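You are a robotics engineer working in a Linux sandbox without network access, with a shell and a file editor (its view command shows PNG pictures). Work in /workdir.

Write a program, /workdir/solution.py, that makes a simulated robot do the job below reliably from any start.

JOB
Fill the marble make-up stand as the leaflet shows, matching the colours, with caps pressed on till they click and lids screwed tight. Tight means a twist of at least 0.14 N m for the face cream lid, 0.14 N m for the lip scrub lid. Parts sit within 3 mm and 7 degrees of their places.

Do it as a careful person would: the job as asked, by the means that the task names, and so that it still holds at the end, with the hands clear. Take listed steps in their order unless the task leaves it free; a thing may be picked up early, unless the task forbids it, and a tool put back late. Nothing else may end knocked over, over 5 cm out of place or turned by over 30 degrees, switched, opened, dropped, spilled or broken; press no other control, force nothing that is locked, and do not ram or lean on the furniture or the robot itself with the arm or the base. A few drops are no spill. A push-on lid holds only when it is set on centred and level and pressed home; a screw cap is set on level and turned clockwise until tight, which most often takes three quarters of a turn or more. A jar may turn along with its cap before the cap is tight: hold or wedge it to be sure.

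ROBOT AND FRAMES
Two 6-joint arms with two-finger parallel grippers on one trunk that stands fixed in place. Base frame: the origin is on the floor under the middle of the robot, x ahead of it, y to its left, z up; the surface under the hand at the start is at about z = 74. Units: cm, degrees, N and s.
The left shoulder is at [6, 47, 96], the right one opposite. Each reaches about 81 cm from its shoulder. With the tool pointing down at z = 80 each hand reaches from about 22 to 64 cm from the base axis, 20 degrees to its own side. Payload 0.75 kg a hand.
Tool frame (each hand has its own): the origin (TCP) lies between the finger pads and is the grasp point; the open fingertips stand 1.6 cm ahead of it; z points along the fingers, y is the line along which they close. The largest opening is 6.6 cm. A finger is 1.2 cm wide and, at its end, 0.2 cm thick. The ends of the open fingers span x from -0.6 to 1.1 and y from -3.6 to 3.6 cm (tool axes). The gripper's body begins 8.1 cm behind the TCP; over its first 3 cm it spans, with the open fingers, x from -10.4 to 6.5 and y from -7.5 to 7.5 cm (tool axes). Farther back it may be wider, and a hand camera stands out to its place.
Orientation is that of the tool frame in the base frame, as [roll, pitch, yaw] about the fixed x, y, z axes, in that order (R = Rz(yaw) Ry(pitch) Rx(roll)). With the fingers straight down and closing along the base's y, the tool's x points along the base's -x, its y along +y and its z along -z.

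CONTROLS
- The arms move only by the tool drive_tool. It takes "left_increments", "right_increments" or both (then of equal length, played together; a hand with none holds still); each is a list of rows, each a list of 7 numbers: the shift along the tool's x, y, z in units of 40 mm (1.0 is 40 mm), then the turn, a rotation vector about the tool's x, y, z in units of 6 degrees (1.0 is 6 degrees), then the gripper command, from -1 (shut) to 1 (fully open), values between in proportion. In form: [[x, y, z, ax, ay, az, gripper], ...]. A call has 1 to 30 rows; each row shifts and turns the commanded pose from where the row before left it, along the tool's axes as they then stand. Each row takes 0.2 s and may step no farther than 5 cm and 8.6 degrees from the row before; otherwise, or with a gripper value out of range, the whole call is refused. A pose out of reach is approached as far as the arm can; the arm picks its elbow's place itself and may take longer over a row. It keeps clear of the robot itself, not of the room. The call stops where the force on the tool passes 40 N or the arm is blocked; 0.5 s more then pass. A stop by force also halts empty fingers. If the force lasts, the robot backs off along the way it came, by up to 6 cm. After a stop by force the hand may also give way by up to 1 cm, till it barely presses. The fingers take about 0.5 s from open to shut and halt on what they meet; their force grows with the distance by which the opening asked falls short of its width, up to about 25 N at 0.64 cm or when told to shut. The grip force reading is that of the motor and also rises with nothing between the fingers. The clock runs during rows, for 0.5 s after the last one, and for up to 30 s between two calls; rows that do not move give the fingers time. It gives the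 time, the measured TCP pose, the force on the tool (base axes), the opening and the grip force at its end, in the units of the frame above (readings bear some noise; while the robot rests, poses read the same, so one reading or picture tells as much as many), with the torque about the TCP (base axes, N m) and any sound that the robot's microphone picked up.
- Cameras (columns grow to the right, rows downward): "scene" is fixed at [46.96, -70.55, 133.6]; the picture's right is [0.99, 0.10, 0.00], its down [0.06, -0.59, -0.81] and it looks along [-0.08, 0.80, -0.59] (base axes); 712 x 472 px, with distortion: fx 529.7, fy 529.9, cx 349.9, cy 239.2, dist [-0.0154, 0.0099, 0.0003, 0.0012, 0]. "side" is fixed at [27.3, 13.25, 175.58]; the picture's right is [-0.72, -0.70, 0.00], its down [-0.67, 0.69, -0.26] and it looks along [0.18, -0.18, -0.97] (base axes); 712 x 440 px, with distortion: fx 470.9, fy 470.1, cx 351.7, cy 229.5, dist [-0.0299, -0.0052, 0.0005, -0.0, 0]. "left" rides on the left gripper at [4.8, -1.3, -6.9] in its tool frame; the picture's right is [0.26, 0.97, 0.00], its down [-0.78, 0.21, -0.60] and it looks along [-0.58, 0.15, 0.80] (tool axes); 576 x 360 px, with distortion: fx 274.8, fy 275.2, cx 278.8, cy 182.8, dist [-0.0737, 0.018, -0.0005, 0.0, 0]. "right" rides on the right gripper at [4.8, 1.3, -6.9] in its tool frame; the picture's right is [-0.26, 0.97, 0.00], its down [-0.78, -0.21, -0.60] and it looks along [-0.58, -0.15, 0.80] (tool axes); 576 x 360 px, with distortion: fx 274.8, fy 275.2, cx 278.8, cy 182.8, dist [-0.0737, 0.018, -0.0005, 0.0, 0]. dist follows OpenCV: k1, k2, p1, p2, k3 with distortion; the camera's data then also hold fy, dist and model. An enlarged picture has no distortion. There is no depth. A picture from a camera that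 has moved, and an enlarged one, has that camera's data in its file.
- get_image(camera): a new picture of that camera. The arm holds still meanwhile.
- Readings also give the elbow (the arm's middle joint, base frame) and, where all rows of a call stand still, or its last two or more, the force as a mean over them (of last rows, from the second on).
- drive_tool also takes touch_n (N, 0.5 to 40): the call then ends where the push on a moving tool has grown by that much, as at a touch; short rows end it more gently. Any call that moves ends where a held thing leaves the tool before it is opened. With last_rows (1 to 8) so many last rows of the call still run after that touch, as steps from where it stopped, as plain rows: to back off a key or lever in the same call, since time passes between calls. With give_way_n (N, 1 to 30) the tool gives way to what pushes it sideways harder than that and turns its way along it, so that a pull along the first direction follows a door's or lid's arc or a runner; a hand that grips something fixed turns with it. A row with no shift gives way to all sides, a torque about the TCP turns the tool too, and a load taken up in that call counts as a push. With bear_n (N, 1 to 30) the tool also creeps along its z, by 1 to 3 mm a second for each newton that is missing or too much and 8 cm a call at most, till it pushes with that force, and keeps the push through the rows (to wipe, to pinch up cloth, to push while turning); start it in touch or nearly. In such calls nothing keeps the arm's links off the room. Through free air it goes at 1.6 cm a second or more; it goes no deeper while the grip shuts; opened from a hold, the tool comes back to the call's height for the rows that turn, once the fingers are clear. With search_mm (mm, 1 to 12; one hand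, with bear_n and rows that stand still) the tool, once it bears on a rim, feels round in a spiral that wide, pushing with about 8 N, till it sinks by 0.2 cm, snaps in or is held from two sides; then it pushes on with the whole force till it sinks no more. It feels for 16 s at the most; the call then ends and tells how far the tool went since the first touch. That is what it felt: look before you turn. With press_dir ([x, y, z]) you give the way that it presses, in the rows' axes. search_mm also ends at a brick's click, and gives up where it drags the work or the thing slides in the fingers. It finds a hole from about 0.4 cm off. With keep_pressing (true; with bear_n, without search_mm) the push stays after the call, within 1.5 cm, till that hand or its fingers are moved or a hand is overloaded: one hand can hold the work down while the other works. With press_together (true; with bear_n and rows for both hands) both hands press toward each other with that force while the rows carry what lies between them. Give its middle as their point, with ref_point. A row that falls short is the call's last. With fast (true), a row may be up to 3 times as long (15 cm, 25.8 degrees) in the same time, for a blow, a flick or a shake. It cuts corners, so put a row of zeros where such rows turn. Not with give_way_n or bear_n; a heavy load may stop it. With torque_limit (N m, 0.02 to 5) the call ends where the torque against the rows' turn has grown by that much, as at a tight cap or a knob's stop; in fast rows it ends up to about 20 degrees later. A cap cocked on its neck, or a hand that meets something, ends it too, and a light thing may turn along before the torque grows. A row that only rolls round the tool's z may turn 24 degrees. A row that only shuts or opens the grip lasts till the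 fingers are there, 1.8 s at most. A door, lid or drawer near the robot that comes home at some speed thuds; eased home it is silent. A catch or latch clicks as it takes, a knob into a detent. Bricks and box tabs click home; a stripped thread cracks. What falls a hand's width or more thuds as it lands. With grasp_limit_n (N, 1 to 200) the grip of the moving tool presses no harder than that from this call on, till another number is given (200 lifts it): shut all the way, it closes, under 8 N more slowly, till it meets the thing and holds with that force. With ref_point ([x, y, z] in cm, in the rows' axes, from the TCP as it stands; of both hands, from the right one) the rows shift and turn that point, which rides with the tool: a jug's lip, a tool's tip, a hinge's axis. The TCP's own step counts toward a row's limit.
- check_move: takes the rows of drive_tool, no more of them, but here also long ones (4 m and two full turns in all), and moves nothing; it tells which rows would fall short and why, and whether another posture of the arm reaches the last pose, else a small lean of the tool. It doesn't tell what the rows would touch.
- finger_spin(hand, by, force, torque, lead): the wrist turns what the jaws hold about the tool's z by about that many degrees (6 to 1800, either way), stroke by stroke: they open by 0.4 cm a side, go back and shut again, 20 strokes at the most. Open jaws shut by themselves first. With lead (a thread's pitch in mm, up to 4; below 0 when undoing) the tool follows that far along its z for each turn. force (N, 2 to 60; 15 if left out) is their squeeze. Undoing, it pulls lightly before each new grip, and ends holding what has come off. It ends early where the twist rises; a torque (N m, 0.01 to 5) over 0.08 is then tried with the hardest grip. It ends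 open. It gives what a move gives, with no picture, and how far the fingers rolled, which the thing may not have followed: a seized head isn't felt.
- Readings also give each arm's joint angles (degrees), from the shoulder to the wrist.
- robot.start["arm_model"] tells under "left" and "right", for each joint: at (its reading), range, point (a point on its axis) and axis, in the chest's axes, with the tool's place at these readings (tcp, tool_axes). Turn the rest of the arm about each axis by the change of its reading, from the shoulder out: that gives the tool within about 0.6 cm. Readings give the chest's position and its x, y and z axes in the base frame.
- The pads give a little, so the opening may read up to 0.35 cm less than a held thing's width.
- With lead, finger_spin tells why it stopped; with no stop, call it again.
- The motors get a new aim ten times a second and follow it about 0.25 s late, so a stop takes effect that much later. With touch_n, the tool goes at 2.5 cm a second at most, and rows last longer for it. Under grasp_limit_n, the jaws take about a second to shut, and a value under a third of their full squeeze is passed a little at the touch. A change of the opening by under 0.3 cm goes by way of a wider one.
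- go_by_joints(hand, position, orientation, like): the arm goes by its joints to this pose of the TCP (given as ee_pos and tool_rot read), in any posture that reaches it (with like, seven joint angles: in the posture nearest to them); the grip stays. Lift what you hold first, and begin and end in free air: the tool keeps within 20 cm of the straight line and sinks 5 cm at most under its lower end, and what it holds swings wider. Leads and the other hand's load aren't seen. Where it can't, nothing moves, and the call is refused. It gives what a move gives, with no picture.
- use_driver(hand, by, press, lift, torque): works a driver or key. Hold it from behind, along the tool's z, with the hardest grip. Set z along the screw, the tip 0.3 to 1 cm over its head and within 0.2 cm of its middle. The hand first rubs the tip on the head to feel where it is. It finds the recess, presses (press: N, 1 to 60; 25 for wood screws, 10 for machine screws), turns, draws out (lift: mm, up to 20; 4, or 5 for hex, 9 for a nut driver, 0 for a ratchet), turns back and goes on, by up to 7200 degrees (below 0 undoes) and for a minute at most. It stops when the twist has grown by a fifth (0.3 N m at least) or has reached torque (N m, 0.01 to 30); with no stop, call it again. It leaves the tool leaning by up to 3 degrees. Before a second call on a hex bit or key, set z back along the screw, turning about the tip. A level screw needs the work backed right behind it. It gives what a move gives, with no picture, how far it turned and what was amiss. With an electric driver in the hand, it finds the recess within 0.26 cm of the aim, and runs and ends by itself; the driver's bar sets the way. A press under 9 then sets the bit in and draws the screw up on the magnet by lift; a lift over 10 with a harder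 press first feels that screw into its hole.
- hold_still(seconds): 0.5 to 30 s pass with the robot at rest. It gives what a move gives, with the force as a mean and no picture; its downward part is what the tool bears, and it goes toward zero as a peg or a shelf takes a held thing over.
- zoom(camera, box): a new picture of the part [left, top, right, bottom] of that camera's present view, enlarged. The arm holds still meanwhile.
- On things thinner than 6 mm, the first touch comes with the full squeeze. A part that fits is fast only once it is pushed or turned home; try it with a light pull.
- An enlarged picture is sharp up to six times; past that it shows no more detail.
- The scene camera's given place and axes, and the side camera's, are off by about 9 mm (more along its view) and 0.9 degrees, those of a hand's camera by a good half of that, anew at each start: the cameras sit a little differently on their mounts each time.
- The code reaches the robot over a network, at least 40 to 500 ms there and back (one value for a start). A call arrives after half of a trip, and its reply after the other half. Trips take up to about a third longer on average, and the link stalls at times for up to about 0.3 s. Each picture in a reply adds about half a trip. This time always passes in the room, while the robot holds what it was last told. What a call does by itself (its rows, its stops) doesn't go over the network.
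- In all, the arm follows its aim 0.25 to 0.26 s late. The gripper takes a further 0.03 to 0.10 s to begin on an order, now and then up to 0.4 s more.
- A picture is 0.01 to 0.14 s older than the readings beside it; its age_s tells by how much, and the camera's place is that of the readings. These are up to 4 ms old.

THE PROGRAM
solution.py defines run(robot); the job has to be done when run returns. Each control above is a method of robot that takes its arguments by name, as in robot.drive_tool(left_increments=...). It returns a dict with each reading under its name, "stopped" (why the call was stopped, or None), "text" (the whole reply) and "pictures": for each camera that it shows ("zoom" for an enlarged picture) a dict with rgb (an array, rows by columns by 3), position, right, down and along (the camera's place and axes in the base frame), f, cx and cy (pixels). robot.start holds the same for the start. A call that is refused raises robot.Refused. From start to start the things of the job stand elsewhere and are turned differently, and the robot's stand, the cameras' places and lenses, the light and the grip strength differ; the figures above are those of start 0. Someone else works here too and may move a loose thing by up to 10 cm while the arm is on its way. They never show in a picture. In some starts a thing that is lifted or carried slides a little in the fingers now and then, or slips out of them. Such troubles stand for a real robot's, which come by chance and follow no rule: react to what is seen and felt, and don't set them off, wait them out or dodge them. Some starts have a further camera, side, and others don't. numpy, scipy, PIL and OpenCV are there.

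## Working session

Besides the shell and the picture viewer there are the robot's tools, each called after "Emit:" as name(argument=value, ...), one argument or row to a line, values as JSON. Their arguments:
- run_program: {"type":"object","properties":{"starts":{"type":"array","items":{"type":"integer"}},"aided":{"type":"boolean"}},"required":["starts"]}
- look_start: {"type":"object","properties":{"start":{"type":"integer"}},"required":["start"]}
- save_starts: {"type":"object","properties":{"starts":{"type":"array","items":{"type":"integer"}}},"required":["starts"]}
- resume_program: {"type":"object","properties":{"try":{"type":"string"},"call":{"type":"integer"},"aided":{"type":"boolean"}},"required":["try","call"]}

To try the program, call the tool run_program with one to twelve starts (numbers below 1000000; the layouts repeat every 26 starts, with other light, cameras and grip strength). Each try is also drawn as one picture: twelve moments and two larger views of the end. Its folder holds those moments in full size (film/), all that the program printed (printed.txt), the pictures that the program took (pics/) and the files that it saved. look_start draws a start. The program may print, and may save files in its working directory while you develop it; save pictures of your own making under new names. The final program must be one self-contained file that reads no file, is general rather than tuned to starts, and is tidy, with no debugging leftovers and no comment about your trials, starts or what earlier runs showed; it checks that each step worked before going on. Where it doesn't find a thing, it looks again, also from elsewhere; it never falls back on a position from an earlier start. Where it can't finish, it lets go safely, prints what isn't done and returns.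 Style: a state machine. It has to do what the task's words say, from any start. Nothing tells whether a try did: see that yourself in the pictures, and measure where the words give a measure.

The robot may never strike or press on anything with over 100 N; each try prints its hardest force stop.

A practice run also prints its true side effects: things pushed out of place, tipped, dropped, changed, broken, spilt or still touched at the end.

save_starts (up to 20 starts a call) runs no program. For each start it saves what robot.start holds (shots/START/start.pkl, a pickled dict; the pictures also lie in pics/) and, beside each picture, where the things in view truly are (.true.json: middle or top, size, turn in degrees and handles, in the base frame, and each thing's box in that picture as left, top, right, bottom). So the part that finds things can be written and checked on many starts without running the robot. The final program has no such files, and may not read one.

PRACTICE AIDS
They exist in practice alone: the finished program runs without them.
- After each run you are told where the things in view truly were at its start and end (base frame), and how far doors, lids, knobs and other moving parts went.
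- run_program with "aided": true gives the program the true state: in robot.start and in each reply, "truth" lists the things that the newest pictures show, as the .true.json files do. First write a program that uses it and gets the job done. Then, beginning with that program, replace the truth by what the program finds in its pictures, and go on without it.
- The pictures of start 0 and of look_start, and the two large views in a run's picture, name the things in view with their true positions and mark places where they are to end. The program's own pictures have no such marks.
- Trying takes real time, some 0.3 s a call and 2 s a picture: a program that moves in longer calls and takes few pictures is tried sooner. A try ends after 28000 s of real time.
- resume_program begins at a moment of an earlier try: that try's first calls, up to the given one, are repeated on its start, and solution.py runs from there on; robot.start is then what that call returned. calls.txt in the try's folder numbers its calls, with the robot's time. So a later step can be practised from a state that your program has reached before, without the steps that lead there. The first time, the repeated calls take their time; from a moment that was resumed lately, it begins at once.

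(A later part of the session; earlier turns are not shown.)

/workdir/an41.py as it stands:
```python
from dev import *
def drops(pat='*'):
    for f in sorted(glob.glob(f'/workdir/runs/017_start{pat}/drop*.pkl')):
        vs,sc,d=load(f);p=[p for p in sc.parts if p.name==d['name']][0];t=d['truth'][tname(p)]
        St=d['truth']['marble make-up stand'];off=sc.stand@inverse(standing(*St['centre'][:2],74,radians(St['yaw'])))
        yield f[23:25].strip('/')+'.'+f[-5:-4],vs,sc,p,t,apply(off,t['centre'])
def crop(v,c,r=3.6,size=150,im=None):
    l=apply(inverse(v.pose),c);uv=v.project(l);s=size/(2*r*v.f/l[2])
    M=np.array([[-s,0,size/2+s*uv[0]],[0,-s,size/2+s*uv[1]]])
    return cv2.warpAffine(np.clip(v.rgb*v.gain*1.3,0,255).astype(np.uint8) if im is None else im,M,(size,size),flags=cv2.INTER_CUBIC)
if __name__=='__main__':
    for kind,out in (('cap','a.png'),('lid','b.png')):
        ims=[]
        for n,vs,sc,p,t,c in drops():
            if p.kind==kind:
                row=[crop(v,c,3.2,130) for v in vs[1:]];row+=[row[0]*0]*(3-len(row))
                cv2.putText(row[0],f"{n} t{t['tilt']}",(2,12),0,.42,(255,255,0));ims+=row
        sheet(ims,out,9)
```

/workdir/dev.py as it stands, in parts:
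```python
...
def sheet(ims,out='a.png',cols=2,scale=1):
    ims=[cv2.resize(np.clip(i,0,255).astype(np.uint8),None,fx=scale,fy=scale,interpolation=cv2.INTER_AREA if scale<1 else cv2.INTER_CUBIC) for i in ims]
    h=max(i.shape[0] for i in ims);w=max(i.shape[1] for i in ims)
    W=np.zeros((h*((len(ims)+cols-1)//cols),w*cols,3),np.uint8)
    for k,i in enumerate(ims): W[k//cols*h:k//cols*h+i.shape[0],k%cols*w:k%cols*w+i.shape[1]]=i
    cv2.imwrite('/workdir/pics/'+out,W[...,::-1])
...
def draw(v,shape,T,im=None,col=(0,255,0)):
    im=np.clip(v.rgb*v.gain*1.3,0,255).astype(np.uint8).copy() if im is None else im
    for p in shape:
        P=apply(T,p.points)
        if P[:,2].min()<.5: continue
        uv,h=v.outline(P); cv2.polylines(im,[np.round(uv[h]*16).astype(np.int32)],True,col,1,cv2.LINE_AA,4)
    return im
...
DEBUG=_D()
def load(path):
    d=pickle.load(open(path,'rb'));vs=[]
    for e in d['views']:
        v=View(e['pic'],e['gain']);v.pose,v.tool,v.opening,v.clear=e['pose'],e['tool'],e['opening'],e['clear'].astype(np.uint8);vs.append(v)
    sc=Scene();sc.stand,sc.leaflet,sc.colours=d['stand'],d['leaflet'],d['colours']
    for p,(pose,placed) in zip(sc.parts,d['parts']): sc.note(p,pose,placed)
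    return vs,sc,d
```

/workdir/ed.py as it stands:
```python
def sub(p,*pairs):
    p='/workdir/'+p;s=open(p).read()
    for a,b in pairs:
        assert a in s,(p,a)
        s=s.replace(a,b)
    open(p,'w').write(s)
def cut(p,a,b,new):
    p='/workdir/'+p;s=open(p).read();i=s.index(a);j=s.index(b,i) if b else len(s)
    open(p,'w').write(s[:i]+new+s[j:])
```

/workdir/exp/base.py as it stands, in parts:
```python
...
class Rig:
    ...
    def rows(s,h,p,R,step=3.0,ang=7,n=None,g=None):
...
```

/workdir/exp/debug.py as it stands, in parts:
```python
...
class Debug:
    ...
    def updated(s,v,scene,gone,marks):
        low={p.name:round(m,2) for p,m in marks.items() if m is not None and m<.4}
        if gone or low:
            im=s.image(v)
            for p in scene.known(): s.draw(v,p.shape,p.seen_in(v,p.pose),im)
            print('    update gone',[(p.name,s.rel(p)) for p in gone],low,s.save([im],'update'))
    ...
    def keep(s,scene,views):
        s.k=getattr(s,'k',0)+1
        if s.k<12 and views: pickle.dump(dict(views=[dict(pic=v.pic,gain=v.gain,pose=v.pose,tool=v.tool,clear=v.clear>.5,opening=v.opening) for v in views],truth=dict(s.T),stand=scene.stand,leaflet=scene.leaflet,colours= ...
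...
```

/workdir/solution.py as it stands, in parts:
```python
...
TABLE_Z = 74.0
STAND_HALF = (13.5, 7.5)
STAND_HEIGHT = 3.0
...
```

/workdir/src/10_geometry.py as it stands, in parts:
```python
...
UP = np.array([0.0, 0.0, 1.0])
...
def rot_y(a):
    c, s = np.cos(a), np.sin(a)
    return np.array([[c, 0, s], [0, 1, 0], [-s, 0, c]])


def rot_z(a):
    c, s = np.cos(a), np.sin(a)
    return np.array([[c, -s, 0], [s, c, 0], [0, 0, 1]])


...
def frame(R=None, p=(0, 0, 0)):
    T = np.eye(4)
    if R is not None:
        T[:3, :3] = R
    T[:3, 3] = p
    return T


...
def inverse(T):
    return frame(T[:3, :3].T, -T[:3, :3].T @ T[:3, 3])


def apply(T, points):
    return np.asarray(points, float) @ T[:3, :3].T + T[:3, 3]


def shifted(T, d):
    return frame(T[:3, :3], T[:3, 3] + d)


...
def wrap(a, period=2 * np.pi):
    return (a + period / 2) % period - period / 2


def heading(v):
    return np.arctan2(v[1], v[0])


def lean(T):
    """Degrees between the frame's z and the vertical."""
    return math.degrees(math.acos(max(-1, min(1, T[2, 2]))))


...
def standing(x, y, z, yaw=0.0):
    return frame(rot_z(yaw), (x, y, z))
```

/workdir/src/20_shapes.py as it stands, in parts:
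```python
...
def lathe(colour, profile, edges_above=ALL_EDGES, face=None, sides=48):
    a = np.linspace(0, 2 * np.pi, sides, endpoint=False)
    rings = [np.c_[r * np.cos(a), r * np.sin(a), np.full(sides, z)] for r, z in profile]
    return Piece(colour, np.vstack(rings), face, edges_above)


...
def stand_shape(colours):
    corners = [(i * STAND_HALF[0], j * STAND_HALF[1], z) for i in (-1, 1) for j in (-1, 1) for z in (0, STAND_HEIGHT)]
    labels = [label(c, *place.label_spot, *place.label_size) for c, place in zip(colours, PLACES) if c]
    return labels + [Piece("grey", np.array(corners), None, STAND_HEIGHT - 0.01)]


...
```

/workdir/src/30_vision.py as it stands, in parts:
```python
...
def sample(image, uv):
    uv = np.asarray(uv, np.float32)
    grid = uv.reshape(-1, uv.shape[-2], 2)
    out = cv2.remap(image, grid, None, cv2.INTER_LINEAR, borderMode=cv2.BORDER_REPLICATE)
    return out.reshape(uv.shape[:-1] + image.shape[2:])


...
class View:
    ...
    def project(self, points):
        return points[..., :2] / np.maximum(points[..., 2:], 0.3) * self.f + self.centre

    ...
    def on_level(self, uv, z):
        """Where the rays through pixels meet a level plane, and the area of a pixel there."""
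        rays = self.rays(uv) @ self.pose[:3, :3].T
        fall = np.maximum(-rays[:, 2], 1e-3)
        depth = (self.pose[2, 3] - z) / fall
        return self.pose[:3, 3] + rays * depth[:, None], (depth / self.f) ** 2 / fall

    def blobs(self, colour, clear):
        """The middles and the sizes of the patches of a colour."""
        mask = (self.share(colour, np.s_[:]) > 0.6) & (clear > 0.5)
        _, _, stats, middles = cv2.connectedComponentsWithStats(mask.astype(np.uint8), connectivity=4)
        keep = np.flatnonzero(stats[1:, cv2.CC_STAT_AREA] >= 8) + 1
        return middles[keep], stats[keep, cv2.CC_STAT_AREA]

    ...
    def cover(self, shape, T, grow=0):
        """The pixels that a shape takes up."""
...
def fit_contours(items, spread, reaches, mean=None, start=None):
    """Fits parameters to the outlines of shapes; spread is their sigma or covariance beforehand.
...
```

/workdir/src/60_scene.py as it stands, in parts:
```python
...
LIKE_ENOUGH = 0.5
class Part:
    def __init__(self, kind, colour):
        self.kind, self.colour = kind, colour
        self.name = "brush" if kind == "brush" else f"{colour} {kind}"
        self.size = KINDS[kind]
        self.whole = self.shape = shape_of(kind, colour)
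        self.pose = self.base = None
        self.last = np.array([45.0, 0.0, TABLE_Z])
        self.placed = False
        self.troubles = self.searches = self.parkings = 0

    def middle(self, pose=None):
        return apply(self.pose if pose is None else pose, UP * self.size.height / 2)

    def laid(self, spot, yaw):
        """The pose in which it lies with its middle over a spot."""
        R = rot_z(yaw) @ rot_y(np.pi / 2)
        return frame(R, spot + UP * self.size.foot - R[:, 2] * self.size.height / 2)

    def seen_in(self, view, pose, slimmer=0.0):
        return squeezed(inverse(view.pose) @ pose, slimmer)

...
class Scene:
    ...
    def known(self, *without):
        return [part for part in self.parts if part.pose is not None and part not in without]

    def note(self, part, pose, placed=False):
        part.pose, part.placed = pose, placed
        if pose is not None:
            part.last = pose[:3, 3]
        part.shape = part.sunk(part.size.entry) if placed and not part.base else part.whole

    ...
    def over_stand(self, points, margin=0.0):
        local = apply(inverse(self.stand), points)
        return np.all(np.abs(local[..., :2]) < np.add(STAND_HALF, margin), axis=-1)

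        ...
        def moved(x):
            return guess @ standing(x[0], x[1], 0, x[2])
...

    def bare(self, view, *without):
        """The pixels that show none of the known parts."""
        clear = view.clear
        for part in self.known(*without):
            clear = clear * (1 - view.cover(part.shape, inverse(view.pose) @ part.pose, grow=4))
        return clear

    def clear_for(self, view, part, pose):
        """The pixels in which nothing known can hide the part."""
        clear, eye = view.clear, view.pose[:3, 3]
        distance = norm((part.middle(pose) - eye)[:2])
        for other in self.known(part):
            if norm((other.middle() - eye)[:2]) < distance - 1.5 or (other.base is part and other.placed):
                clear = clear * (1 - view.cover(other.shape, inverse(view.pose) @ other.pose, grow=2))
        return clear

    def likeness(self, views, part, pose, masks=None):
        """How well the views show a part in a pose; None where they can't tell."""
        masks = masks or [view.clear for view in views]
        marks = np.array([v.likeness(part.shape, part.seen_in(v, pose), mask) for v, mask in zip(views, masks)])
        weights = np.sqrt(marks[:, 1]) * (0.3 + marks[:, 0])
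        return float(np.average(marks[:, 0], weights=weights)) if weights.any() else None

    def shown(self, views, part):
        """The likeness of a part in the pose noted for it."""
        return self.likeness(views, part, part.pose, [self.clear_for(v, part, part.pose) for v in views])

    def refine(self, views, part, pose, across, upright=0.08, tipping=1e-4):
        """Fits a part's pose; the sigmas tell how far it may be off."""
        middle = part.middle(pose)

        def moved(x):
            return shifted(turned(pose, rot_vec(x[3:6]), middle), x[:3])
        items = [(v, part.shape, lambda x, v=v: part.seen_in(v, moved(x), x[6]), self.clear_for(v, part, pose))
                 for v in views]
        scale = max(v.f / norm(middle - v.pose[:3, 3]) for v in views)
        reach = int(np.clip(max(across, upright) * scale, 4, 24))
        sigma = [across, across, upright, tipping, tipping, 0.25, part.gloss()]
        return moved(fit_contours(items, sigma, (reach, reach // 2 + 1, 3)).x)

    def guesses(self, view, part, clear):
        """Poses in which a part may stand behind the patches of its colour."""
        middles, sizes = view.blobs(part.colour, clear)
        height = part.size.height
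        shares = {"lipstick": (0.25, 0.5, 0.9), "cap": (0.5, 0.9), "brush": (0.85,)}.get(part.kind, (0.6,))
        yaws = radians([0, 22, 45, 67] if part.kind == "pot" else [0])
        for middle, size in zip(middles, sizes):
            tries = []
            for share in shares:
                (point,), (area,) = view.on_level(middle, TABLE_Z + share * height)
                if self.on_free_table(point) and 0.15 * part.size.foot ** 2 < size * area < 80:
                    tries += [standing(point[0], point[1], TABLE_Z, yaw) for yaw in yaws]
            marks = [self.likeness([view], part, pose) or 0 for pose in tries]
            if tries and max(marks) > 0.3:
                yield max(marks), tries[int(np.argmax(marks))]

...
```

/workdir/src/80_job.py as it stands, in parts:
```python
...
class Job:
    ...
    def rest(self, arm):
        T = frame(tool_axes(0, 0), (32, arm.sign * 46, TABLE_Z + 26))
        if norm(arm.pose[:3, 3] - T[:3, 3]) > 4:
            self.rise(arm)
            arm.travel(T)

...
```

```bash
cd /workdir && python3 - <<'E'
from ed import *
cut('src/60_scene.py','    def laid(self','    def seen_in(','''    def heights(self, pose):
        """The z of its lowest and of its highest point."""
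        z = apply(pose, np.vstack([piece.points for piece in self.whole]))[:, 2]
        return z.min(), z.max()

    def resting(self, R, spot):
        """The pose in which it rests, turned so, with its middle over a spot."""
        pose = frame(R, spot - R[:, 2] * self.size.height / 2)
        return shifted(pose, UP * (spot[2] - self.heights(pose)[0]))

    def laid(self, spot, yaw):
        return self.resting(rot_z(yaw) @ rot_y(radians(85.3 if self.kind == "brush" else 90)), spot)

    def flipped(self, pose):
        return pose @ frame(rot_y(np.pi), UP * self.size.height)

    def stances(self, spot, fallen):
        """The poses in which it may rest on a spot. Caps and lids have the same outline either way up."""
        poses = [standing(*spot, yaw) for yaw in radians([0, 22, 45, 67] if self.kind == "pot" else [0])]
        if fallen and self.kind == "pot":
            poses += [self.flipped(pose) for pose in poses]
        if fallen:
            poses += [self.laid(spot, yaw) for yaw in radians(range(0, 180 if self.base else 360, 15))]
        return poses

    def levelled(self, pose):
        """The same pose to the eye; where it leans much, with its y as level as can be."""
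        if abs(lean(pose) - 90) > 75:
            return pose
        spin = heading(-pose[2, :2])
        if self.kind == "pot":
            spin -= wrap(spin, np.pi / 2)
        return pose @ frame(rot_z(spin))

''')
cut('src/60_scene.py','    def bare(self','    def likeness(','''    def bare(self, view, *without):
        """The pixels that show none of the known parts."""
        clear = view.clear
        for part in self.known(*without):
            clear = clear * (1 - view.cover(part.shape, inverse(view.pose) @ part.pose, grow=4))
        return clear

    def strange(self, view, *without):
        """The pixels that show neither known parts nor the stand's labels."""
        labels = stand_shape(self.colours)[:-1]
        return self.bare(view, *without) * (1 - view.cover(labels, inverse(view.pose) @ self.stand, grow=2))

    def clear_for(self, view, part, pose):
        """The pixels in which nothing known can hide the part."""
        clear, eye = view.clear, view.pose[:3, 3]
        distance = norm((part.middle(pose) - eye)[:2])
        for other in self.known(part):
            if norm((other.middle() - eye)[:2]) < distance - 1.5 or (other.base is part and other.placed):
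                clear = clear * (1 - view.cover(other.shape, inverse(view.pose) @ other.pose, grow=2))
        beside, seen_from = apply(inverse(self.stand), [part.middle(pose), eye])[:, :2] / STAND_HALF
        outside = np.abs(beside) > 1
        if outside.any() and np.all((np.sign(beside) * seen_from < 1)[outside]):
            clear = clear * (1 - view.cover(stand_shape(self.colours)[-1:], inverse(view.pose) @ self.stand, grow=2))
        return clear

''')
cut('src/60_scene.py','    def shown(self','    def refine(','''    def shown(self, views, part, pose):
        """The likeness of a part in a pose, apart from what is hidden."""
        return self.likeness(views, part, pose, [self.clear_for(view, part, pose) for view in views])

''')
sub('src/60_scene.py',('return moved(fit_contours(items, sigma, (reach, reach // 2 + 1, 3)).x)','return part.levelled(moved(fit_contours(items, sigma, (reach, reach // 2 + 1, 3)).x))'),
('        self.placed = False\n','        self.placed = self.doubtful = False\n        self.decoys = []\n'))
cut('src/60_scene.py','    def guesses(self',None,'''    def guesses(self, view, part, clear, fallen):
        """Poses in which a part may rest behind the patches of its colour, each with its likeness."""
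        shares = {"lipstick": (0.25, 0.5, 0.9), "cap": (0.5, 0.9), "brush": (0.85,)}.get(part.kind, (0.6,))
        stances = part.stances(np.zeros(3), fallen)
        levels = [TABLE_Z, TABLE_Z + STAND_HEIGHT] if fallen else [TABLE_Z]
        for pixel, size in zip(*view.blobs(part.colour, clear)):
            tries = []
            for level, stance, share in itertools.product(levels, stances, shares):
                anchor = apply(stance, UP * share * part.size.height)
                (point,), (area,) = view.on_level(pixel, level + anchor[2])
                pose = shifted(stance, point - anchor)
                borne = self.on_free_table if level == TABLE_Z else self.over_stand
                if (0.4 if fallen else 0.15) * part.size.foot ** 2 < size * area < 80 and borne(part.middle(pose)):
                    tries.append((self.likeness([view], part, pose) or 0, pose))
            tries.sort(key=lambda guess: -guess[0])
            yield from (guess for guess in tries[:8 if fallen else 1] if guess[0] > 0.3)

    def offers(self, views, part, masks, fallen=False):
        """The poses in which the views may show a part, each with its likeness."""
        guesses = [(mark, pose, view) for view, mask in zip(views, masks)
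                   for mark, pose in self.guesses(view, part, mask, fallen)]
        tried = []
        for _, pose, view in sorted(guesses, key=lambda guess: -guess[0]):
            ends = apply(pose, [(0, 0, 0), UP * part.size.height])
            if len(tried) < (12 if fallen else 5) and all(norm(ends - other) > 1.4 for other in tried):
                tried.append(ends)
                pose = self.refine([view], part, pose, 1.0)
                if self.apart(part, pose):
                    yield self.shown(views, part, pose) or 0, pose

    def apart(self, part, pose):
        return all(norm((part.middle(pose) - other.middle())[:2]) > 0.8 * (part.size.foot + other.size.foot)
                   for other in self.known(part))

    def spot(self, views, fallen=False):
        """Looks in the views for the parts whose places aren't known."""
        DEBUG.keep(self, views)
        masks = [self.strange(view) for view in views]
        offers = [(mark, pose, part) for part in self.parts if part.pose is None
                  for mark, pose in self.offers(views, part, masks, fallen)
                  if mark > LIKE_ENOUGH and all(norm(part.middle(pose) - decoy) > 2.5 for decoy in part.decoys)]
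        for mark, pose, part in sorted(offers, key=lambda offer: -offer[0]):
            if part.pose is None and self.apart(part, pose):
                best = [view for view in views if (self.shown([view], part, pose) or 0) > LIKE_ENOUGH]
                self.note(part, self.refine(best or views, part, pose, 0.4))
                part.doubtful = fallen
                DEBUG.found(self, part, mark)

    def study(self, views, part):
        """The pose in which close views from several sides show a part, if they do."""
        def mark(pose):
            return self.shown(views, part, pose) or 0
        offers = self.offers(views, part, [self.strange(view, part) for view in views], fallen=True)
        poses = [pose for _, pose in sorted(offers, key=lambda offer: -offer[0])[:5]] + [part.pose]
        poses = [self.refine(views, part, pose, 0.5) for pose in poses]
        poses = sorted((pose for pose in poses if self.apart(part, pose)), key=mark, reverse=True)
        if not poses:
            return None
        pose = poses[0]
        for free in poses[:3]:
            for _ in range(3):
                free = self.refine(views, part, free, 0.6, 0.6, 0.3)
            if mark(free) > mark(pose) + 0.06:
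                pose = free
        DEBUG.studied(self, views, part, pose, mark(pose), mark(poses[0]))
        return pose if mark(pose) > LIKE_ENOUGH else None

    def update(self, view, *without):
        """Notes loose parts that the view shows in new places, or no longer in their old ones; tells of any."""
        loose = [part for part in self.known(*without) if not part.placed]
        marks = {part: self.shown([view], part, part.pose) for part in loose}
        gone = [part for part in loose if marks[part] is not None and marks[part] < 0.15]
        for part in gone:
            self.note(part, None)
        clear = self.strange(view)
        for part in (part for part in loose if marks[part] is None):
            for mark, pose in self.offers([view], part, [clear]):
                if mark > 0.7 and norm(pose[:3, 3] - part.pose[:3, 3]) > 2:
                    self.note(part, pose)
                    gone.append(part)
        DEBUG.updated(view, self, gone, marks)
        return bool(gone)
''')
E
cat > an42.py <<'E'
from an41 import *
res={}
class D(_D if False else object):
    def __getattr__(s,n): return lambda *a,**k: None
    def studied(s,sc,views,part,pose,m,m0): s.m=(m,m0)
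    def found(s,sc,part,m): s.f=m
import dev;D=dev.DEBUG=D()
ims=[]
for n,vs,sc,p,t,c in drops(sys.argv[1]):
    others=[q for q in sc.parts if q.pose is None and q is not p];sc.parts=[q for q in sc.parts if q not in others or 0]
    # parts dropped earlier stay unknown
    t0=time.time();D.f=0;sc.spot(vs[:1],True);t1=time.time()
    e0=norm(p.middle()-c) if p.pose is not None else -1;l0=lean(p.pose) if p.pose is not None else -1
    if e0<0 or e0>3: p.pose=p.resting(np.eye(3),np.r_[c[:2]+1,74])
    T=sc.study(vs[1:],p);t2=time.time()
    ok=T is not None and norm(p.middle(T)-c)<.5 and (abs(lean(T)-t['tilt'])<8 or (p.base and abs(180-lean(T)-t['tilt'])<8))
    print(n,p.name,t['tilt'],'| spot %.2f err %.1f lean %.0f (%.1fs)'%(D.f,e0,l0,t1-t0),'| study',np.round(D.m,2),T is not None and ((p.middle(T)-c)*10).round(0),T is not None and round(lean(T)),'(%.1fs)'%(t2-t1),'' if ok else 'BAD',flush=True)
    res[n]=T
pickle.dump(res,open(f'/tmp/res{sys.argv[2]}.pkl','wb'))
E
(python3 an42.py '[0249]' a > /tmp/a.txt 2>&1 & python3 an42.py '[17]*' b > /tmp/b.txt 2>&1; wait); cat /tmp/a.txt /tmp/b.txt
```

```text
0.1 orange cap 90 | spot 0.94 err 0.1 lean 90 (0.1s) | study [0.81 0.81] [0. 0. 1.] 90 (1.6s) 
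0.2 brown cap 90 | spot 0.86 err 0.1 lean 90 (0.4s) | study [0.83 0.83] [ 0. -0.  1.] 90 (1.6s) 
0.3 pink cap 109 | spot 0.83 err 0.7 lean 90 (0.2s) | study [0.85 0.76] [0. 0. 0.] 71 (1.4s) 
0.4 teal lid 0 | spot 0.92 err 0.1 lean 0 (0.2s) | study [0.95 0.95] [ 1. -0. -0.] 0 (1.7s) 
0.5 yellow lid 0 | spot 0.96 err 0.2 lean 0 (0.1s) | study [0.96 0.96] [ 1. -0.  0.] 0 (1.3s) 
0.6 brown lipstick 90 | spot 0.84 err 0.1 lean 90 (1.0s) | study [0.75 0.75] [ 1. -0.  0.] 90 (2.9s) 
0.7 red lipstick 0 | spot 0.64 err 0.1 lean 0 (0.3s) | study [0.83 0.83] [ 1. -1. -0.] 0 (2.7s) 
0.8 yellow pot 90 | spot 0.80 err 0.1 lean 90 (0.4s) | study [0.81 0.81] [ 1. -1. -0.] 90 (3.4s) 
0.9 brush 85 | spot 0.80 err 0.1 lean 85 (0.8s) | study [0.78 0.78] [ 1. -1. -1.] 85 (2.5s) 
2.1 red cap 90 | spot 0.93 err 0.1 lean 90 (0.2s) | study [0.86 0.86] [ 0. -1.  0.] 90 (1.4s) 
2.2 purple cap 90 | spot 0.87 err 0.1 lean 90 (0.2s) | study [0.89 0.89] [ 1. -1.  0.] 90 (1.4s) 
2.3 orange cap 0 | spot 0.76 err 0.1 lean 0 (0.2s) | study [0.87 0.87] [ 0. -1. -0.] 0 (1.8s) 
2.4 teal lid 90 | spot 0.91 err 0.2 lean 90 (0.1s) | study [0.91 0.91] [-0. -0. -1.] 90 (1.3s) 
2.5 yellow lid 180 | spot 0.94 err 0.3 lean 0 (0.2s) | study [0.94 0.94] [ 1. -1.  2.] 0 (2.0s) 
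2.6 red lipstick 90 | spot 0.80 err 0.1 lean 90 (0.7s) | study [0.78 0.78] [ 1. -0. -0.] 90 (3.8s) 
2.7 purple lipstick 90 | spot 0.83 err 0.1 lean 90 (0.7s) | study [0.84 0.84] [ 1. -1. -0.] 90 (3.3s) 
2.8 teal pot 0 | spot 0.58 err 0.4 lean 90 (0.2s) | study [0.57 0.57] [-2. -1.  2.] 90 (2.6s) BAD
2.9 brush 85 | spot 0.73 err 0.0 lean 85 (0.5s) | study [0.74 0.74] [ 0.  0. -0.] 85 (2.4s) 
4.1 red cap 90 | spot 0.94 err 0.1 lean 90 (0.1s) | study [0.89 0.89] [-0.  0.  0.] 90 (1.7s) 
4.2 purple cap 89 | spot 0.89 err 0.0 lean 90 (0.2s) | study [0.87 0.87] [-0.  1. -1.] 90 (1.5s) 
4.3 pink cap 90 | spot 0.89 err 0.2 lean 90 (0.2s) | study [0.84 0.84] [-1.  1.  1.] 90 (1.3s) 
4.4 teal lid 0 | spot 0.91 err 0.3 lean 0 (0.1s) | study [0.93 0.93] [ 3. -1.  0.] 0 (1.4s) 
4.5 yellow lid 180 | spot 0.93 err 0.3 lean 0 (0.2s) | study [0.95 0.95] [-2. -1.  3.] 0 (0.8s) 
4.6 pink lipstick 90 | spot 0.00 err -1.0 lean -1 (0.0s) | study [0.76 0.76] [5. 0. 1.] 90 (2.7s) BAD
4.7 teal pot 0 | spot 0.59 err 0.6 lean 90 (0.3s) | study [0.52 0.52] [-5.  5.  0.] 90 (2.5s) BAD
4.8 brush 85 | spot 0.00 err -1.0 lean -1 (0.0s) | study [0.78 0.78] [ 3.  0. -0.] 85 (2.2s) 
9.1 orange cap 0 | spot 0.77 err 0.1 lean 0 (0.2s) | study [0.86 0.86] [ 1. -1. -1.] 0 (1.9s) 
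9.2 purple cap 0 | spot 0.74 err 0.1 lean 0 (0.1s) | study [0.77 0.77] [ 1. -1.  0.] 0 (1.7s) 
9.3 brown cap 0 | spot 0.76 err 0.0 lean 0 (0.4s) | study [0.8 0.8] [ 1. -1.  0.] 0 (1.8s) 
9.4 teal lid 0 | spot 0.92 err 0.2 lean 0 (0.2s) | study [0.94 0.94] [ 2. -1.  0.] 0 (1.6s) 
9.5 yellow lid 180 | spot 0.86 err 0.2 lean 0 (0.2s) | study [0.89 0.89] [ 1. -1.  1.] 0 (1.3s) 
9.6 red lipstick 90 | spot 0.85 err 0.1 lean 90 (0.4s) | study [0.79 0.79] [1. 0. 0.] 90 (3.2s) 
9.7 orange lipstick 0 | spot 0.74 err 18.6 lean 90 (1.1s) | study [0.84 0.84] [ -77. -169.  -22.] 90 (3.3s) BAD
9.8 yellow pot 0 | spot 0.70 err 0.2 lean 0 (0.6s) | study [0.83 0.83] [ 2. -0.  0.] 0 (3.2s) 
9.9 brush 85 | spot 0.64 err 0.1 lean 85 (0.6s) | study [0.73 0.73] [ 1. -1. -1.] 85 (3.1s) 
10.1 red cap 90 | spot 0.92 err 0.1 lean 90 (0.1s) | study [0.89 0.89] [ 1. -1.  1.] 90 (1.5s) 
10.2 purple cap 90 | spot 0.84 err 0.1 lean 90 (0.2s) | study [0.88 0.88] [ 2.  0. -0.] 90 (1.5s) 
10.3 orange cap 90 | spot 0.80 err 0.2 lean 90 (0.1s) | study [0.83 0.83] [ 1. -0.  2.] 90 (1.2s) 
10.4 teal lid 21 | spot 0.88 err 0.6 lean 0 (0.2s) | study [0.91 0.84] [ 0. -0. -1.] 20 (1.7s) 
10.5 yellow lid 180 | spot 0.91 err 0.3 lean 0 (0.2s) | study [0.9 0.9] [1. 1. 2.] 0 (1.3s) 
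10.6 brown lipstick 90 | spot 0.76 err 0.0 lean 90 (0.8s) | study [0.72 0.72] [ 1. -1. -0.] 90 (2.7s) 
10.7 purple lipstick 90 | spot 0.86 err 0.0 lean 90 (0.5s) | study [0.82 0.82] [ 0.  0. -1.] 90 (2.9s) 
10.8 yellow pot 0 | spot 0.74 err 0.2 lean 0 (0.3s) | study [0.82 0.82] [-1.  1. -1.] 0 (2.9s) 
10.9 brush 85 | spot 0.69 err 0.1 lean 85 (0.6s) | study [0.69 0.69] [ 1.  1. -0.] 85 (2.4s) 
11.1 red cap 0 | spot 0.87 err 0.2 lean 0 (0.2s) | study [0.88 0.88] [-1.  1.  0.] 0 (1.9s) 
11.2 pink cap 90 | spot 0.87 err 0.3 lean 90 (0.4s) | study [0.85 0.85] [-1.  2.  1.] 90 (1.9s) 
11.3 orange cap 0 | spot 0.80 err 0.2 lean 0 (0.1s) | study [0.84 0.84] [-2.  2.  1.] 0 (1.5s) 
11.4 teal lid 180 | spot 0.91 err 0.2 lean 0 (0.2s) | study [0.93 0.93] [2. 1. 0.] 0 (1.7s) 
11.5 yellow lid 0 | spot 0.94 err 0.2 lean 0 (0.1s) | study [0.91 0.91] [-2. -0.  1.] 0 (1.9s) 
11.6 orange lipstick 90 | spot 0.87 err 0.3 lean 90 (0.7s) | study [0.81 0.81] [ 3.  2. -0.] 90 (3.3s) 
11.7 red lipstick 90 | spot 0.83 err 0.2 lean 90 (1.0s) | study [0.81 0.81] [1. 1. 0.] 90 (2.8s) 
11.8 brush 85 | spot 0.75 err 0.2 lean 85 (0.6s) | study [0.75 0.75] [-2. -0. -0.] 85 (2.4s) 
12.1 brown cap 90 | spot 0.85 err 0.1 lean 90 (0.2s) | study [0.8 0.8] [ 0.  0. -0.] 90 (1.7s) 
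12.2 red cap 90 | spot 0.90 err 0.1 lean 90 (0.3s) | study [0.91 0.91] [0. 0. 0.] 90 (1.3s) 
12.3 pink cap 90 | spot 0.89 err 0.2 lean 90 (0.4s) | study [0.88 0.88] [ 2. -1. -0.] 90 (1.9s) 
12.4 teal lid 0 | spot 0.92 err 0.1 lean 0 (0.2s) | study [0.94 0.94] [ 1. -1.  0.] 0 (1.4s) 
12.5 yellow lid 180 | spot 0.00 err -1.0 lean -1 (0.0s) | study [0.93 0.93] [-1.  0.  3.] 0 (1.1s) 
12.6 brown lipstick 90 | spot 0.82 err 0.1 lean 90 (0.7s) | study [0.78 0.78] [ 1. -0. -0.] 90 (2.6s) 
12.7 orange lipstick 90 | spot 0.82 err 0.1 lean 90 (0.7s) | study [0.75 0.75] [ 1. -1. -0.] 90 (2.8s) 
12.8 teal pot 90 | spot 0.89 err 0.1 lean 90 (0.5s) | study [0.85 0.85] [0. 1. 0.] 90 (2.2s) 
12.9 brush 85 | spot 0.70 err 0.2 lean 85 (0.4s) | study [0.75 0.75] [-0. -1. -1.] 85 (2.4s) 
7.1 brown cap 90 | spot 0.85 err 0.2 lean 90 (0.3s) | study [0.78 0.78] [ 2. -2.  0.] 90 (1.6s) 
7.2 purple cap 90 | spot 0.86 err 0.2 lean 90 (0.1s) | study [0.91 0.91] [ 0. -1.  0.] 90 (1.3s) 
7.3 pink cap 90 | spot 0.88 err 0.2 lean 90 (0.2s) | study [0.88 0.88] [ 1. -1.  1.] 90 (1.2s) 
7.4 teal lid 180 | spot 0.00 err -1.0 lean -1 (0.0s) | study [0.93 0.93] [-1. -1.  2.] 0 (1.3s) 
7.5 yellow lid 180 | spot 0.90 err 0.3 lean 0 (0.2s) | study [0.93 0.93] [ 1. -0.  2.] 0 (1.3s) 
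7.6 brown lipstick 90 | spot 0.84 err 0.1 lean 90 (0.5s) | study [0.77 0.77] [-1. -1. -0.] 90 (3.0s) 
7.7 orange lipstick 90 | spot 0.86 err 0.1 lean 90 (0.6s) | study [0.81 0.81] [-1.  0.  0.] 90 (3.1s) 
7.8 yellow pot 0 | spot 0.77 err 2.9 lean 90 (0.5s) | study [0.53 0.53] [-11. -10.   2.] 90 (2.9s) BAD
7.9 brush 133 | spot 0.50 err 2.4 lean 85 (0.5s) | study [0.52 0.52] [  7.  11. -19.] 85 (3.1s) BAD
```

```bash
cd /workdir && cat > an43.py <<'E'
from an41 import *
ims=[]
for n,vs,sc,p,t,c in drops('[2479]'):
    if n not in('2.8','4.7','7.8','9.7','7.9'): continue
    if p.kind!='brush':
        T=standing(c[0],c[1],77,radians(t['yaw']))
        print(n,'true',[np.round(v.likeness(p.shape,p.seen_in(v,T),sc.clear_for(v,p,T)),2) for v in vs],sc.over_stand(c),apply(inverse(sc.stand),c))
        for v in vs[1:]:
            g=sorted(sc.guesses(v,p,sc.strange(v,p),True),key=lambda g:-g[0])[:6]
            print('   ',[(round(m,2),round(lean(P)),round(norm(p.middle(P)-c),1)) for m,P in g])
    p.pose=p.resting(np.eye(3),np.r_[c[:2]+1,74]);T=sc.study(vs[1:],p)
    for v in vs: ims.append(crop(v,p.middle(T),7,240,draw(v,p.shape,p.seen_in(v,T))))
sheet(ims,'a.png',4)
E
python3 an43.py
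```

```text
2.8 true [array([   0.83, 1464.  ]), array([   0.87, 4304.  ]), array([   0.84, 4329.  ]), array([   0.86, 3394.  ])] True [12.4  3.9  4.8]
    [(0.55, 90, np.float64(1.0)), (0.53, 90, np.float64(1.0)), (0.52, 90, np.float64(1.1)), (0.52, 90, np.float64(1.5)), (0.51, 90, np.float64(1.4)), (0.51, 90, np.float64(1.7))]
    [(0.45, 180, np.float64(1.1)), (0.44, 180, np.float64(1.1)), (0.44, 180, np.float64(1.1)), (0.44, 180, np.float64(1.1))]
    [(0.52, 90, np.float64(4.0)), (0.51, 90, np.float64(3.9)), (0.5, 90, np.float64(3.6)), (0.5, 90, np.float64(1.2)), (0.5, 90, np.float64(1.7)), (0.5, 90, np.float64(1.6))]Traceback (most recent call last):
  File "/workdir/an43.py", line 12, in <module>
    for v in vs: ims.append(crop(v,p.middle(T),7,240,draw(v,p.shape,p.seen_in(v,T))))
                                                                    ~~~~~~~~~^^^^^
  File "/workdir/src/60_scene.py", line 76, in seen_in
    return squeezed(inverse(view.pose) @ pose, slimmer)
                    ~~~~~~~~~~~~~~~~~~~^~~~~~
ValueError: matmul: Input operand 1 does not have enough dimensions (has 0, gufunc core with signature (n?,k),(k,m?)->(n?,m?) requires 1)
```

View /workdir/pics/a.png

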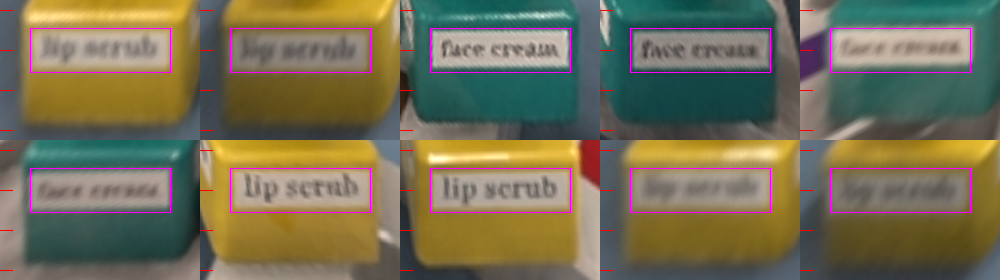

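```bash
cd /workdir && python3 - <<'E'
from ed import *
cut('src/60_scene.py','    def stances(self','    def levelled(','''    def stances(self, fallen):
        """Groups of like poses in which it may rest. Caps and lids have the same outline either way up."""
        upright = [standing(0, 0, 0, yaw) for yaw in radians([0, 22, 45, 67] if self.kind == "pot" else [0])]
        if not fallen:
            return [upright]
        yaws = radians(range(0, 180 if self.base else 360, 15))
        groups = [upright] + [[self.laid(np.zeros(3), yaw) for yaw in some] for some in yaws.reshape(-1, 6)]
        return groups + [[self.flipped(pose) for pose in upright]] * (self.kind == "pot")

''')
cut('src/60_scene.py','    def guesses(self','    def apart(','''    def guesses(self, view, part, clear, fallen):
        """Poses in which a part may rest behind the patches of its colour, each with its likeness."""
        shares = {"lipstick": (0.25, 0.5, 0.9), "cap": (0.5, 0.9), "pot": (0.3, 0.6), "lid": (0.6,), "brush": (0.85,)}
        floors = [(TABLE_Z, self.on_free_table)] + [(TABLE_Z + STAND_HEIGHT, self.over_stand)] * fallen
        blobs = zip(*view.blobs(part.colour, clear))
        for (pixel, size), (level, borne), stances in itertools.product(blobs, floors, part.stances(fallen)):
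            tries = []
            for stance, share in itertools.product(stances, shares[part.kind]):
                anchor = apply(stance, UP * share * part.size.height)
                (point,), (area,) = view.on_level(pixel, level + anchor[2])
                pose = shifted(stance, point - anchor)
                if (0.4 if fallen else 0.15) * part.size.foot ** 2 < size * area < 80 and borne(part.middle(pose)):
                    tries.append((self.likeness([view], part, pose) or 0, pose))
            mark, pose = max(tries, key=lambda guess: guess[0], default=(0, None))
            if mark > 0.27:
                yield mark, pose

    def offers(self, views, part, masks, fallen=False):
        """The poses in which the views may show a part, each with its likeness."""
        guesses = [(mark, pose, view) for view, mask in zip(views, masks)
                   for mark, pose in self.guesses(view, part, mask, fallen)]
        tried = []
        for _, pose, view in sorted(guesses, key=lambda guess: -guess[0]):
            ends = apply(pose, [(0, 0, 0), UP * part.size.height])
            if len(tried) < (30 if fallen else 5) and all(norm(ends - other) > 1.4 for other in tried):
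                tried.append(ends)
                pose = self.refine([view], part, pose, 1.0)
                if self.apart(part, pose):
                    yield self.shown(views, part, pose) or 0, pose

''')
sub('src/60_scene.py',('''        offers = self.offers(views, part, [self.strange(view, part) for view in views], fallen=True)
''','''        near = [lathe(None, [(6, -3), (6, 4)])], frame(p=part.middle())
        masks = [self.strange(view, part) * view.cover(near[0], inverse(view.pose) @ near[1]) for view in views]
        offers = self.offers(views, part, masks, fallen=True)
'''))
sub('an42.py',("ims=[]\n","ims=[]\nonly=sys.argv[3:]\n"),("    others=","    if only and p.kind not in only: continue\n    others="))
E
(python3 an42.py '[0249]' a > /tmp/a.txt 2>&1 & python3 an42.py '[17]*' b > /tmp/b.txt 2>&1; wait); cat /tmp/a.txt /tmp/b.txt | grep -E "BAD|pot|brush|err (-1|[1-9])"
```

```text
0.1 orange cap 90 | spot 0.94 err 0.1 lean 90 (0.2s) | study [0.81 0.81] [0. 0. 1.] 90 (1.5s) 
0.2 brown cap 90 | spot 0.86 err 0.1 lean 90 (0.3s) | study [0.83 0.83] [ 0. -0.  1.] 90 (1.4s) 
0.3 pink cap 109 | spot 0.83 err 0.7 lean 90 (0.2s) | study [0.85 0.76] [0. 0. 0.] 71 (1.1s) 
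0.4 teal lid 0 | spot 0.92 err 0.1 lean 0 (0.2s) | study [0.95 0.95] [ 1. -0. -0.] 0 (1.4s) 
0.5 yellow lid 0 | spot 0.96 err 0.2 lean 0 (0.1s) | study [0.96 0.96] [ 1. -0.  0.] 0 (1.1s) 
0.6 brown lipstick 90 | spot 0.84 err 0.1 lean 90 (0.8s) | study [0.75 0.75] [ 1. -0.  0.] 90 (2.7s) 
0.7 red lipstick 0 | spot 0.64 err 0.1 lean 0 (0.5s) | study [0.83 0.83] [ 1. -1. -0.] 0 (2.8s) 
0.8 yellow pot 90 | spot 0.80 err 0.1 lean 90 (0.6s) | study [0.81 0.81] [ 1. -1. -0.] 90 (2.4s) 
0.9 brush 85 | spot 0.80 err 0.1 lean 85 (0.4s) | study [0.78 0.78] [ 1. -1. -1.] 85 (1.9s) 
2.1 red cap 90 | spot 0.93 err 0.1 lean 90 (0.1s) | study [0.86 0.86] [ 0. -1.  0.] 90 (1.4s) 
2.2 purple cap 90 | spot 0.86 err 0.1 lean 90 (0.2s) | study [0.89 0.89] [ 1. -1.  0.] 90 (1.5s) 
2.3 orange cap 0 | spot 0.76 err 0.1 lean 0 (0.2s) | study [0.87 0.87] [ 0. -1. -0.] 0 (1.5s) 
2.4 teal lid 90 | spot 0.91 err 0.2 lean 90 (0.2s) | study [0.91 0.91] [-0. -0. -1.] 90 (1.6s) 
2.5 yellow lid 180 | spot 0.94 err 0.3 lean 0 (0.2s) | study [0.94 0.94] [ 1. -1.  2.] 0 (1.6s) 
2.6 red lipstick 90 | spot 0.80 err 0.1 lean 90 (0.6s) | study [0.78 0.78] [ 1. -0. -0.] 90 (2.8s) 
2.7 purple lipstick 90 | spot 0.83 err 0.1 lean 90 (0.6s) | study [0.84 0.84] [ 1. -1. -0.] 90 (2.9s) 
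2.8 teal pot 0 | spot 0.80 err 0.1 lean 0 (0.5s) | study [0.87 0.87] [ 0. -0. -0.] 0 (2.8s) 
2.9 brush 85 | spot 0.73 err 0.0 lean 85 (0.5s) | study [0.74 0.74] [ 0.  0. -0.] 85 (2.1s) 
4.1 red cap 90 | spot 0.94 err 0.1 lean 90 (0.2s) | study [0.89 0.89] [-0.  0.  0.] 90 (2.0s) 
4.2 purple cap 89 | spot 0.89 err 0.0 lean 90 (0.2s) | study [0.87 0.87] [-0.  1. -1.] 90 (1.9s) 
4.3 pink cap 90 | spot 0.89 err 0.2 lean 90 (0.2s) | study [0.84 0.84] [-2.  1.  1.] 90 (1.7s) 
4.4 teal lid 0 | spot 0.91 err 0.3 lean 0 (0.2s) | study [0.93 0.93] [ 3. -1.  0.] 0 (2.2s) 
4.5 yellow lid 180 | spot 0.93 err 0.3 lean 0 (0.2s) | study [0.95 0.95] [-2. -1.  3.] 0 (1.1s) 
4.6 pink lipstick 90 | spot 0.00 err -1.0 lean -1 (0.1s) | study [0.76 0.76] [5. 1. 1.] 90 (3.5s) BAD
4.7 teal pot 0 | spot 0.70 err 0.1 lean 0 (0.6s) | study [0.87 0.87] [ 1. -0. -1.] 0 (3.4s) 
4.8 brush 85 | spot 0.00 err -1.0 lean -1 (0.1s) | study [0.78 0.78] [ 3.  0. -1.] 85 (2.7s) 
9.1 orange cap 0 | spot 0.77 err 0.1 lean 0 (0.2s) | study [0.86 0.86] [ 1. -1. -1.] 0 (2.3s) 
9.2 purple cap 0 | spot 0.74 err 0.1 lean 0 (0.2s) | study [0.77 0.77] [ 1. -1.  0.] 0 (2.4s) 
9.3 brown cap 0 | spot 0.76 err 0.0 lean 0 (0.6s) | study [0.8 0.8] [ 1. -1.  0.] 0 (2.5s) 
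9.4 teal lid 0 | spot 0.92 err 0.2 lean 0 (0.2s) | study [0.94 0.94] [ 2. -1.  0.] 0 (2.5s) 
9.5 yellow lid 180 | spot 0.86 err 0.2 lean 0 (0.3s) | study [0.89 0.89] [ 1. -1.  1.] 0 (1.9s) 
9.6 red lipstick 90 | spot 0.85 err 0.1 lean 90 (0.8s) | study [0.79 0.79] [1. 0. 0.] 90 (4.0s) 
9.7 orange lipstick 0 | spot 0.74 err 18.6 lean 90 (1.1s) | study [0.83 0.83] [ 1. -0. -1.] 0 (5.1s) 
9.8 yellow pot 0 | spot 0.71 err 0.1 lean 0 (1.4s) | study [0.83 0.83] [ 2. -0.  0.] 0 (3.5s) 
9.9 brush 85 | spot 0.59 err 0.6 lean 85 (0.6s) | study [0.73 0.73] [ 1. -1. -1.] 85 (2.9s) 
10.1 red cap 90 | spot 0.93 err 0.1 lean 90 (0.2s) | study [0.89 0.89] [ 1. -1.  1.] 90 (1.4s) 
10.2 purple cap 90 | spot 0.84 err 0.1 lean 90 (0.1s) | study [0.88 0.88] [ 2.  0. -0.] 90 (1.4s) 
10.3 orange cap 90 | spot 0.80 err 0.2 lean 90 (0.1s) | study [0.83 0.83] [ 1. -0.  2.] 90 (1.2s) 
10.4 teal lid 21 | spot 0.88 err 0.6 lean 0 (0.2s) | study [0.91 0.84] [ 0. -0. -1.] 20 (1.5s) 
10.5 yellow lid 180 | spot 0.91 err 0.3 lean 0 (0.1s) | study [0.9 0.9] [1. 1. 2.] 0 (1.1s) 
10.6 brown lipstick 90 | spot 0.76 err 0.0 lean 90 (0.7s) | study [0.72 0.72] [ 1. -1. -0.] 90 (2.4s) 
10.7 purple lipstick 90 | spot 0.86 err 0.0 lean 90 (0.6s) | study [0.81 0.81] [ 0.  0. -1.] 90 (2.7s) 
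10.8 yellow pot 0 | spot 0.74 err 0.2 lean 0 (0.4s) | study [0.82 0.82] [-1.  1. -1.] 0 (2.4s) 
10.9 brush 85 | spot 0.69 err 0.1 lean 85 (0.4s) | study [0.68 0.68] [ 1.  1. -0.] 85 (1.8s) 
11.1 red cap 0 | spot 0.87 err 0.2 lean 0 (0.2s) | study [0.88 0.88] [-1.  1.  0.] 0 (1.6s) 
11.2 pink cap 90 | spot 0.86 err 0.3 lean 90 (0.4s) | study [0.85 0.85] [-1.  2.  1.] 90 (1.7s) 
11.3 orange cap 0 | spot 0.80 err 0.2 lean 0 (0.2s) | study [0.84 0.84] [-2.  2.  1.] 0 (1.4s) 
11.4 teal lid 180 | spot 0.91 err 0.2 lean 0 (0.1s) | study [0.93 0.93] [2. 1. 0.] 0 (1.7s) 
11.5 yellow lid 0 | spot 0.94 err 0.2 lean 0 (0.2s) | study [0.91 0.91] [-2. -0.  1.] 0 (1.7s) 
11.6 orange lipstick 90 | spot 0.87 err 0.3 lean 90 (0.4s) | study [0.81 0.81] [ 3.  2. -0.] 90 (2.3s) 
11.7 red lipstick 90 | spot 0.82 err 0.2 lean 90 (0.7s) | study [0.81 0.81] [1. 1. 0.] 90 (2.9s) 
11.8 brush 85 | spot 0.75 err 0.2 lean 85 (0.6s) | study [0.75 0.75] [-2. -0. -0.] 85 (2.3s) 
12.1 brown cap 90 | spot 0.86 err 0.1 lean 90 (0.2s) | study [0.8 0.8] [ 0.  0. -0.] 90 (1.4s) 
12.2 red cap 90 | spot 0.89 err 0.1 lean 90 (0.2s) | study [0.91 0.91] [0. 0. 0.] 90 (1.4s) 
12.3 pink cap 90 | spot 0.89 err 0.2 lean 90 (0.3s) | study [0.88 0.88] [ 2. -1. -0.] 90 (2.0s) 
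12.4 teal lid 0 | spot 0.92 err 0.1 lean 0 (0.2s) | study [0.94 0.94] [ 1. -1.  0.] 0 (1.8s) 
12.5 yellow lid 180 | spot 0.00 err -1.0 lean -1 (0.0s) | study [0.93 0.93] [-1.  0.  3.] 0 (1.6s) 
12.6 brown lipstick 90 | spot 0.82 err 0.1 lean 90 (1.1s) | study [0.77 0.77] [ 1. -0. -0.] 90 (3.4s) 
12.7 orange lipstick 90 | spot 0.82 err 0.1 lean 90 (0.6s) | study [0.75 0.75] [ 1. -1. -0.] 90 (3.5s) 
12.8 teal pot 90 | spot 0.89 err 0.1 lean 90 (1.0s) | study [0.85 0.85] [0. 1. 0.] 90 (2.9s) 
12.9 brush 85 | spot 0.70 err 0.2 lean 85 (0.4s) | study [0.75 0.75] [-0. -1. -1.] 85 (2.7s) 
7.1 brown cap 90 | spot 0.85 err 0.2 lean 90 (0.4s) | study [0.78 0.78] [ 2. -2.  0.] 90 (2.0s) 
7.2 purple cap 90 | spot 0.86 err 0.2 lean 90 (0.2s) | study [0.91 0.91] [ 0. -1.  0.] 90 (2.1s) 
7.3 pink cap 90 | spot 0.88 err 0.2 lean 90 (0.2s) | study [0.88 0.88] [ 1. -1.  1.] 90 (1.6s) 
7.4 teal lid 180 | spot 0.00 err -1.0 lean -1 (0.0s) | study [0.93 0.93] [-1. -1.  2.] 0 (2.1s) 
7.5 yellow lid 180 | spot 0.90 err 0.3 lean 0 (0.4s) | study [0.93 0.93] [ 1. -0.  2.] 0 (2.2s) 
7.6 brown lipstick 90 | spot 0.84 err 0.1 lean 90 (0.7s) | study [0.77 0.77] [-1. -1. -0.] 90 (4.1s) 
7.7 orange lipstick 90 | spot 0.86 err 0.1 lean 90 (0.8s) | study [0.81 0.81] [-1.  0.  0.] 90 (3.6s) 
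7.8 yellow pot 0 | spot 0.77 err 2.9 lean 90 (1.8s) | study [0.84 0.84] [-0. -1. -0.] 0 (3.8s) 
7.9 brush 133 | spot 0.50 err 2.4 lean 85 (0.5s) | study [0.52 0.52] [ 10.  -5. -19.] 85 (3.4s) BAD
```

```bash
cd /workdir && cat > an44.py <<'E'
from an41 import *
res={**pickle.load(open('/tmp/resa.pkl','rb')),**pickle.load(open('/tmp/resb.pkl','rb'))}
ims=[];rows=[]
for n,vs,sc,p,t,c in drops():
    if not p.base: continue
    T=res[n]
    for e,P in enumerate((T,p.flipped(T))):
        for k,v in enumerate(vs):
            top=apply(P,UP*p.size.height);s=v.pose[:3,3]-top;cos=P[:3,2]@s/norm(s)
            if cos<.3: continue
            Q=sc.refine([v],p,P,.15,.15)
            r=p.size.foot;g=np.linspace(-1.15,1.15,47);x,y=np.meshgrid(g,g)
            uv=v.project(apply(inverse(v.pose)@Q,np.stack([x*r,y*r,np.full_like(x,p.size.height)],-1)))
            clear=sample(sc.clear_for(v,p,Q),uv)>.5;rr=np.hypot(x,y)
            if clear[rr<.9].mean()<.7: continue
            im=sample(v.rgb,uv)*v.gain;L=np.log(im.sum(2)+24)
            inner=L[(rr<.8)&clear];rim=L[(rr>.8)&(rr<.92)&clear]
            f1=np.diff(np.percentile(inner,[10,90]))[0];f2=np.median(rim)-np.percentile(L[(rr<.7)&clear],20)
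            im=cv2.resize(np.clip(im*1.6,0,255).astype(np.uint8),(84,84))
            cv2.putText(im,f'{f1:.2f} {f2:.2f}',(0,10),0,.36,(255,255,255));cv2.putText(im,f'{n} c{cos:.1f}',(0,80),0,.33,(255,255,0))
            rows.append((f1+f2,im))
sheet([r[1] for r in sorted(rows,key=lambda r:r[0])],'a.png',15)
E
python3 an44.py
```

```text
(no output)
```

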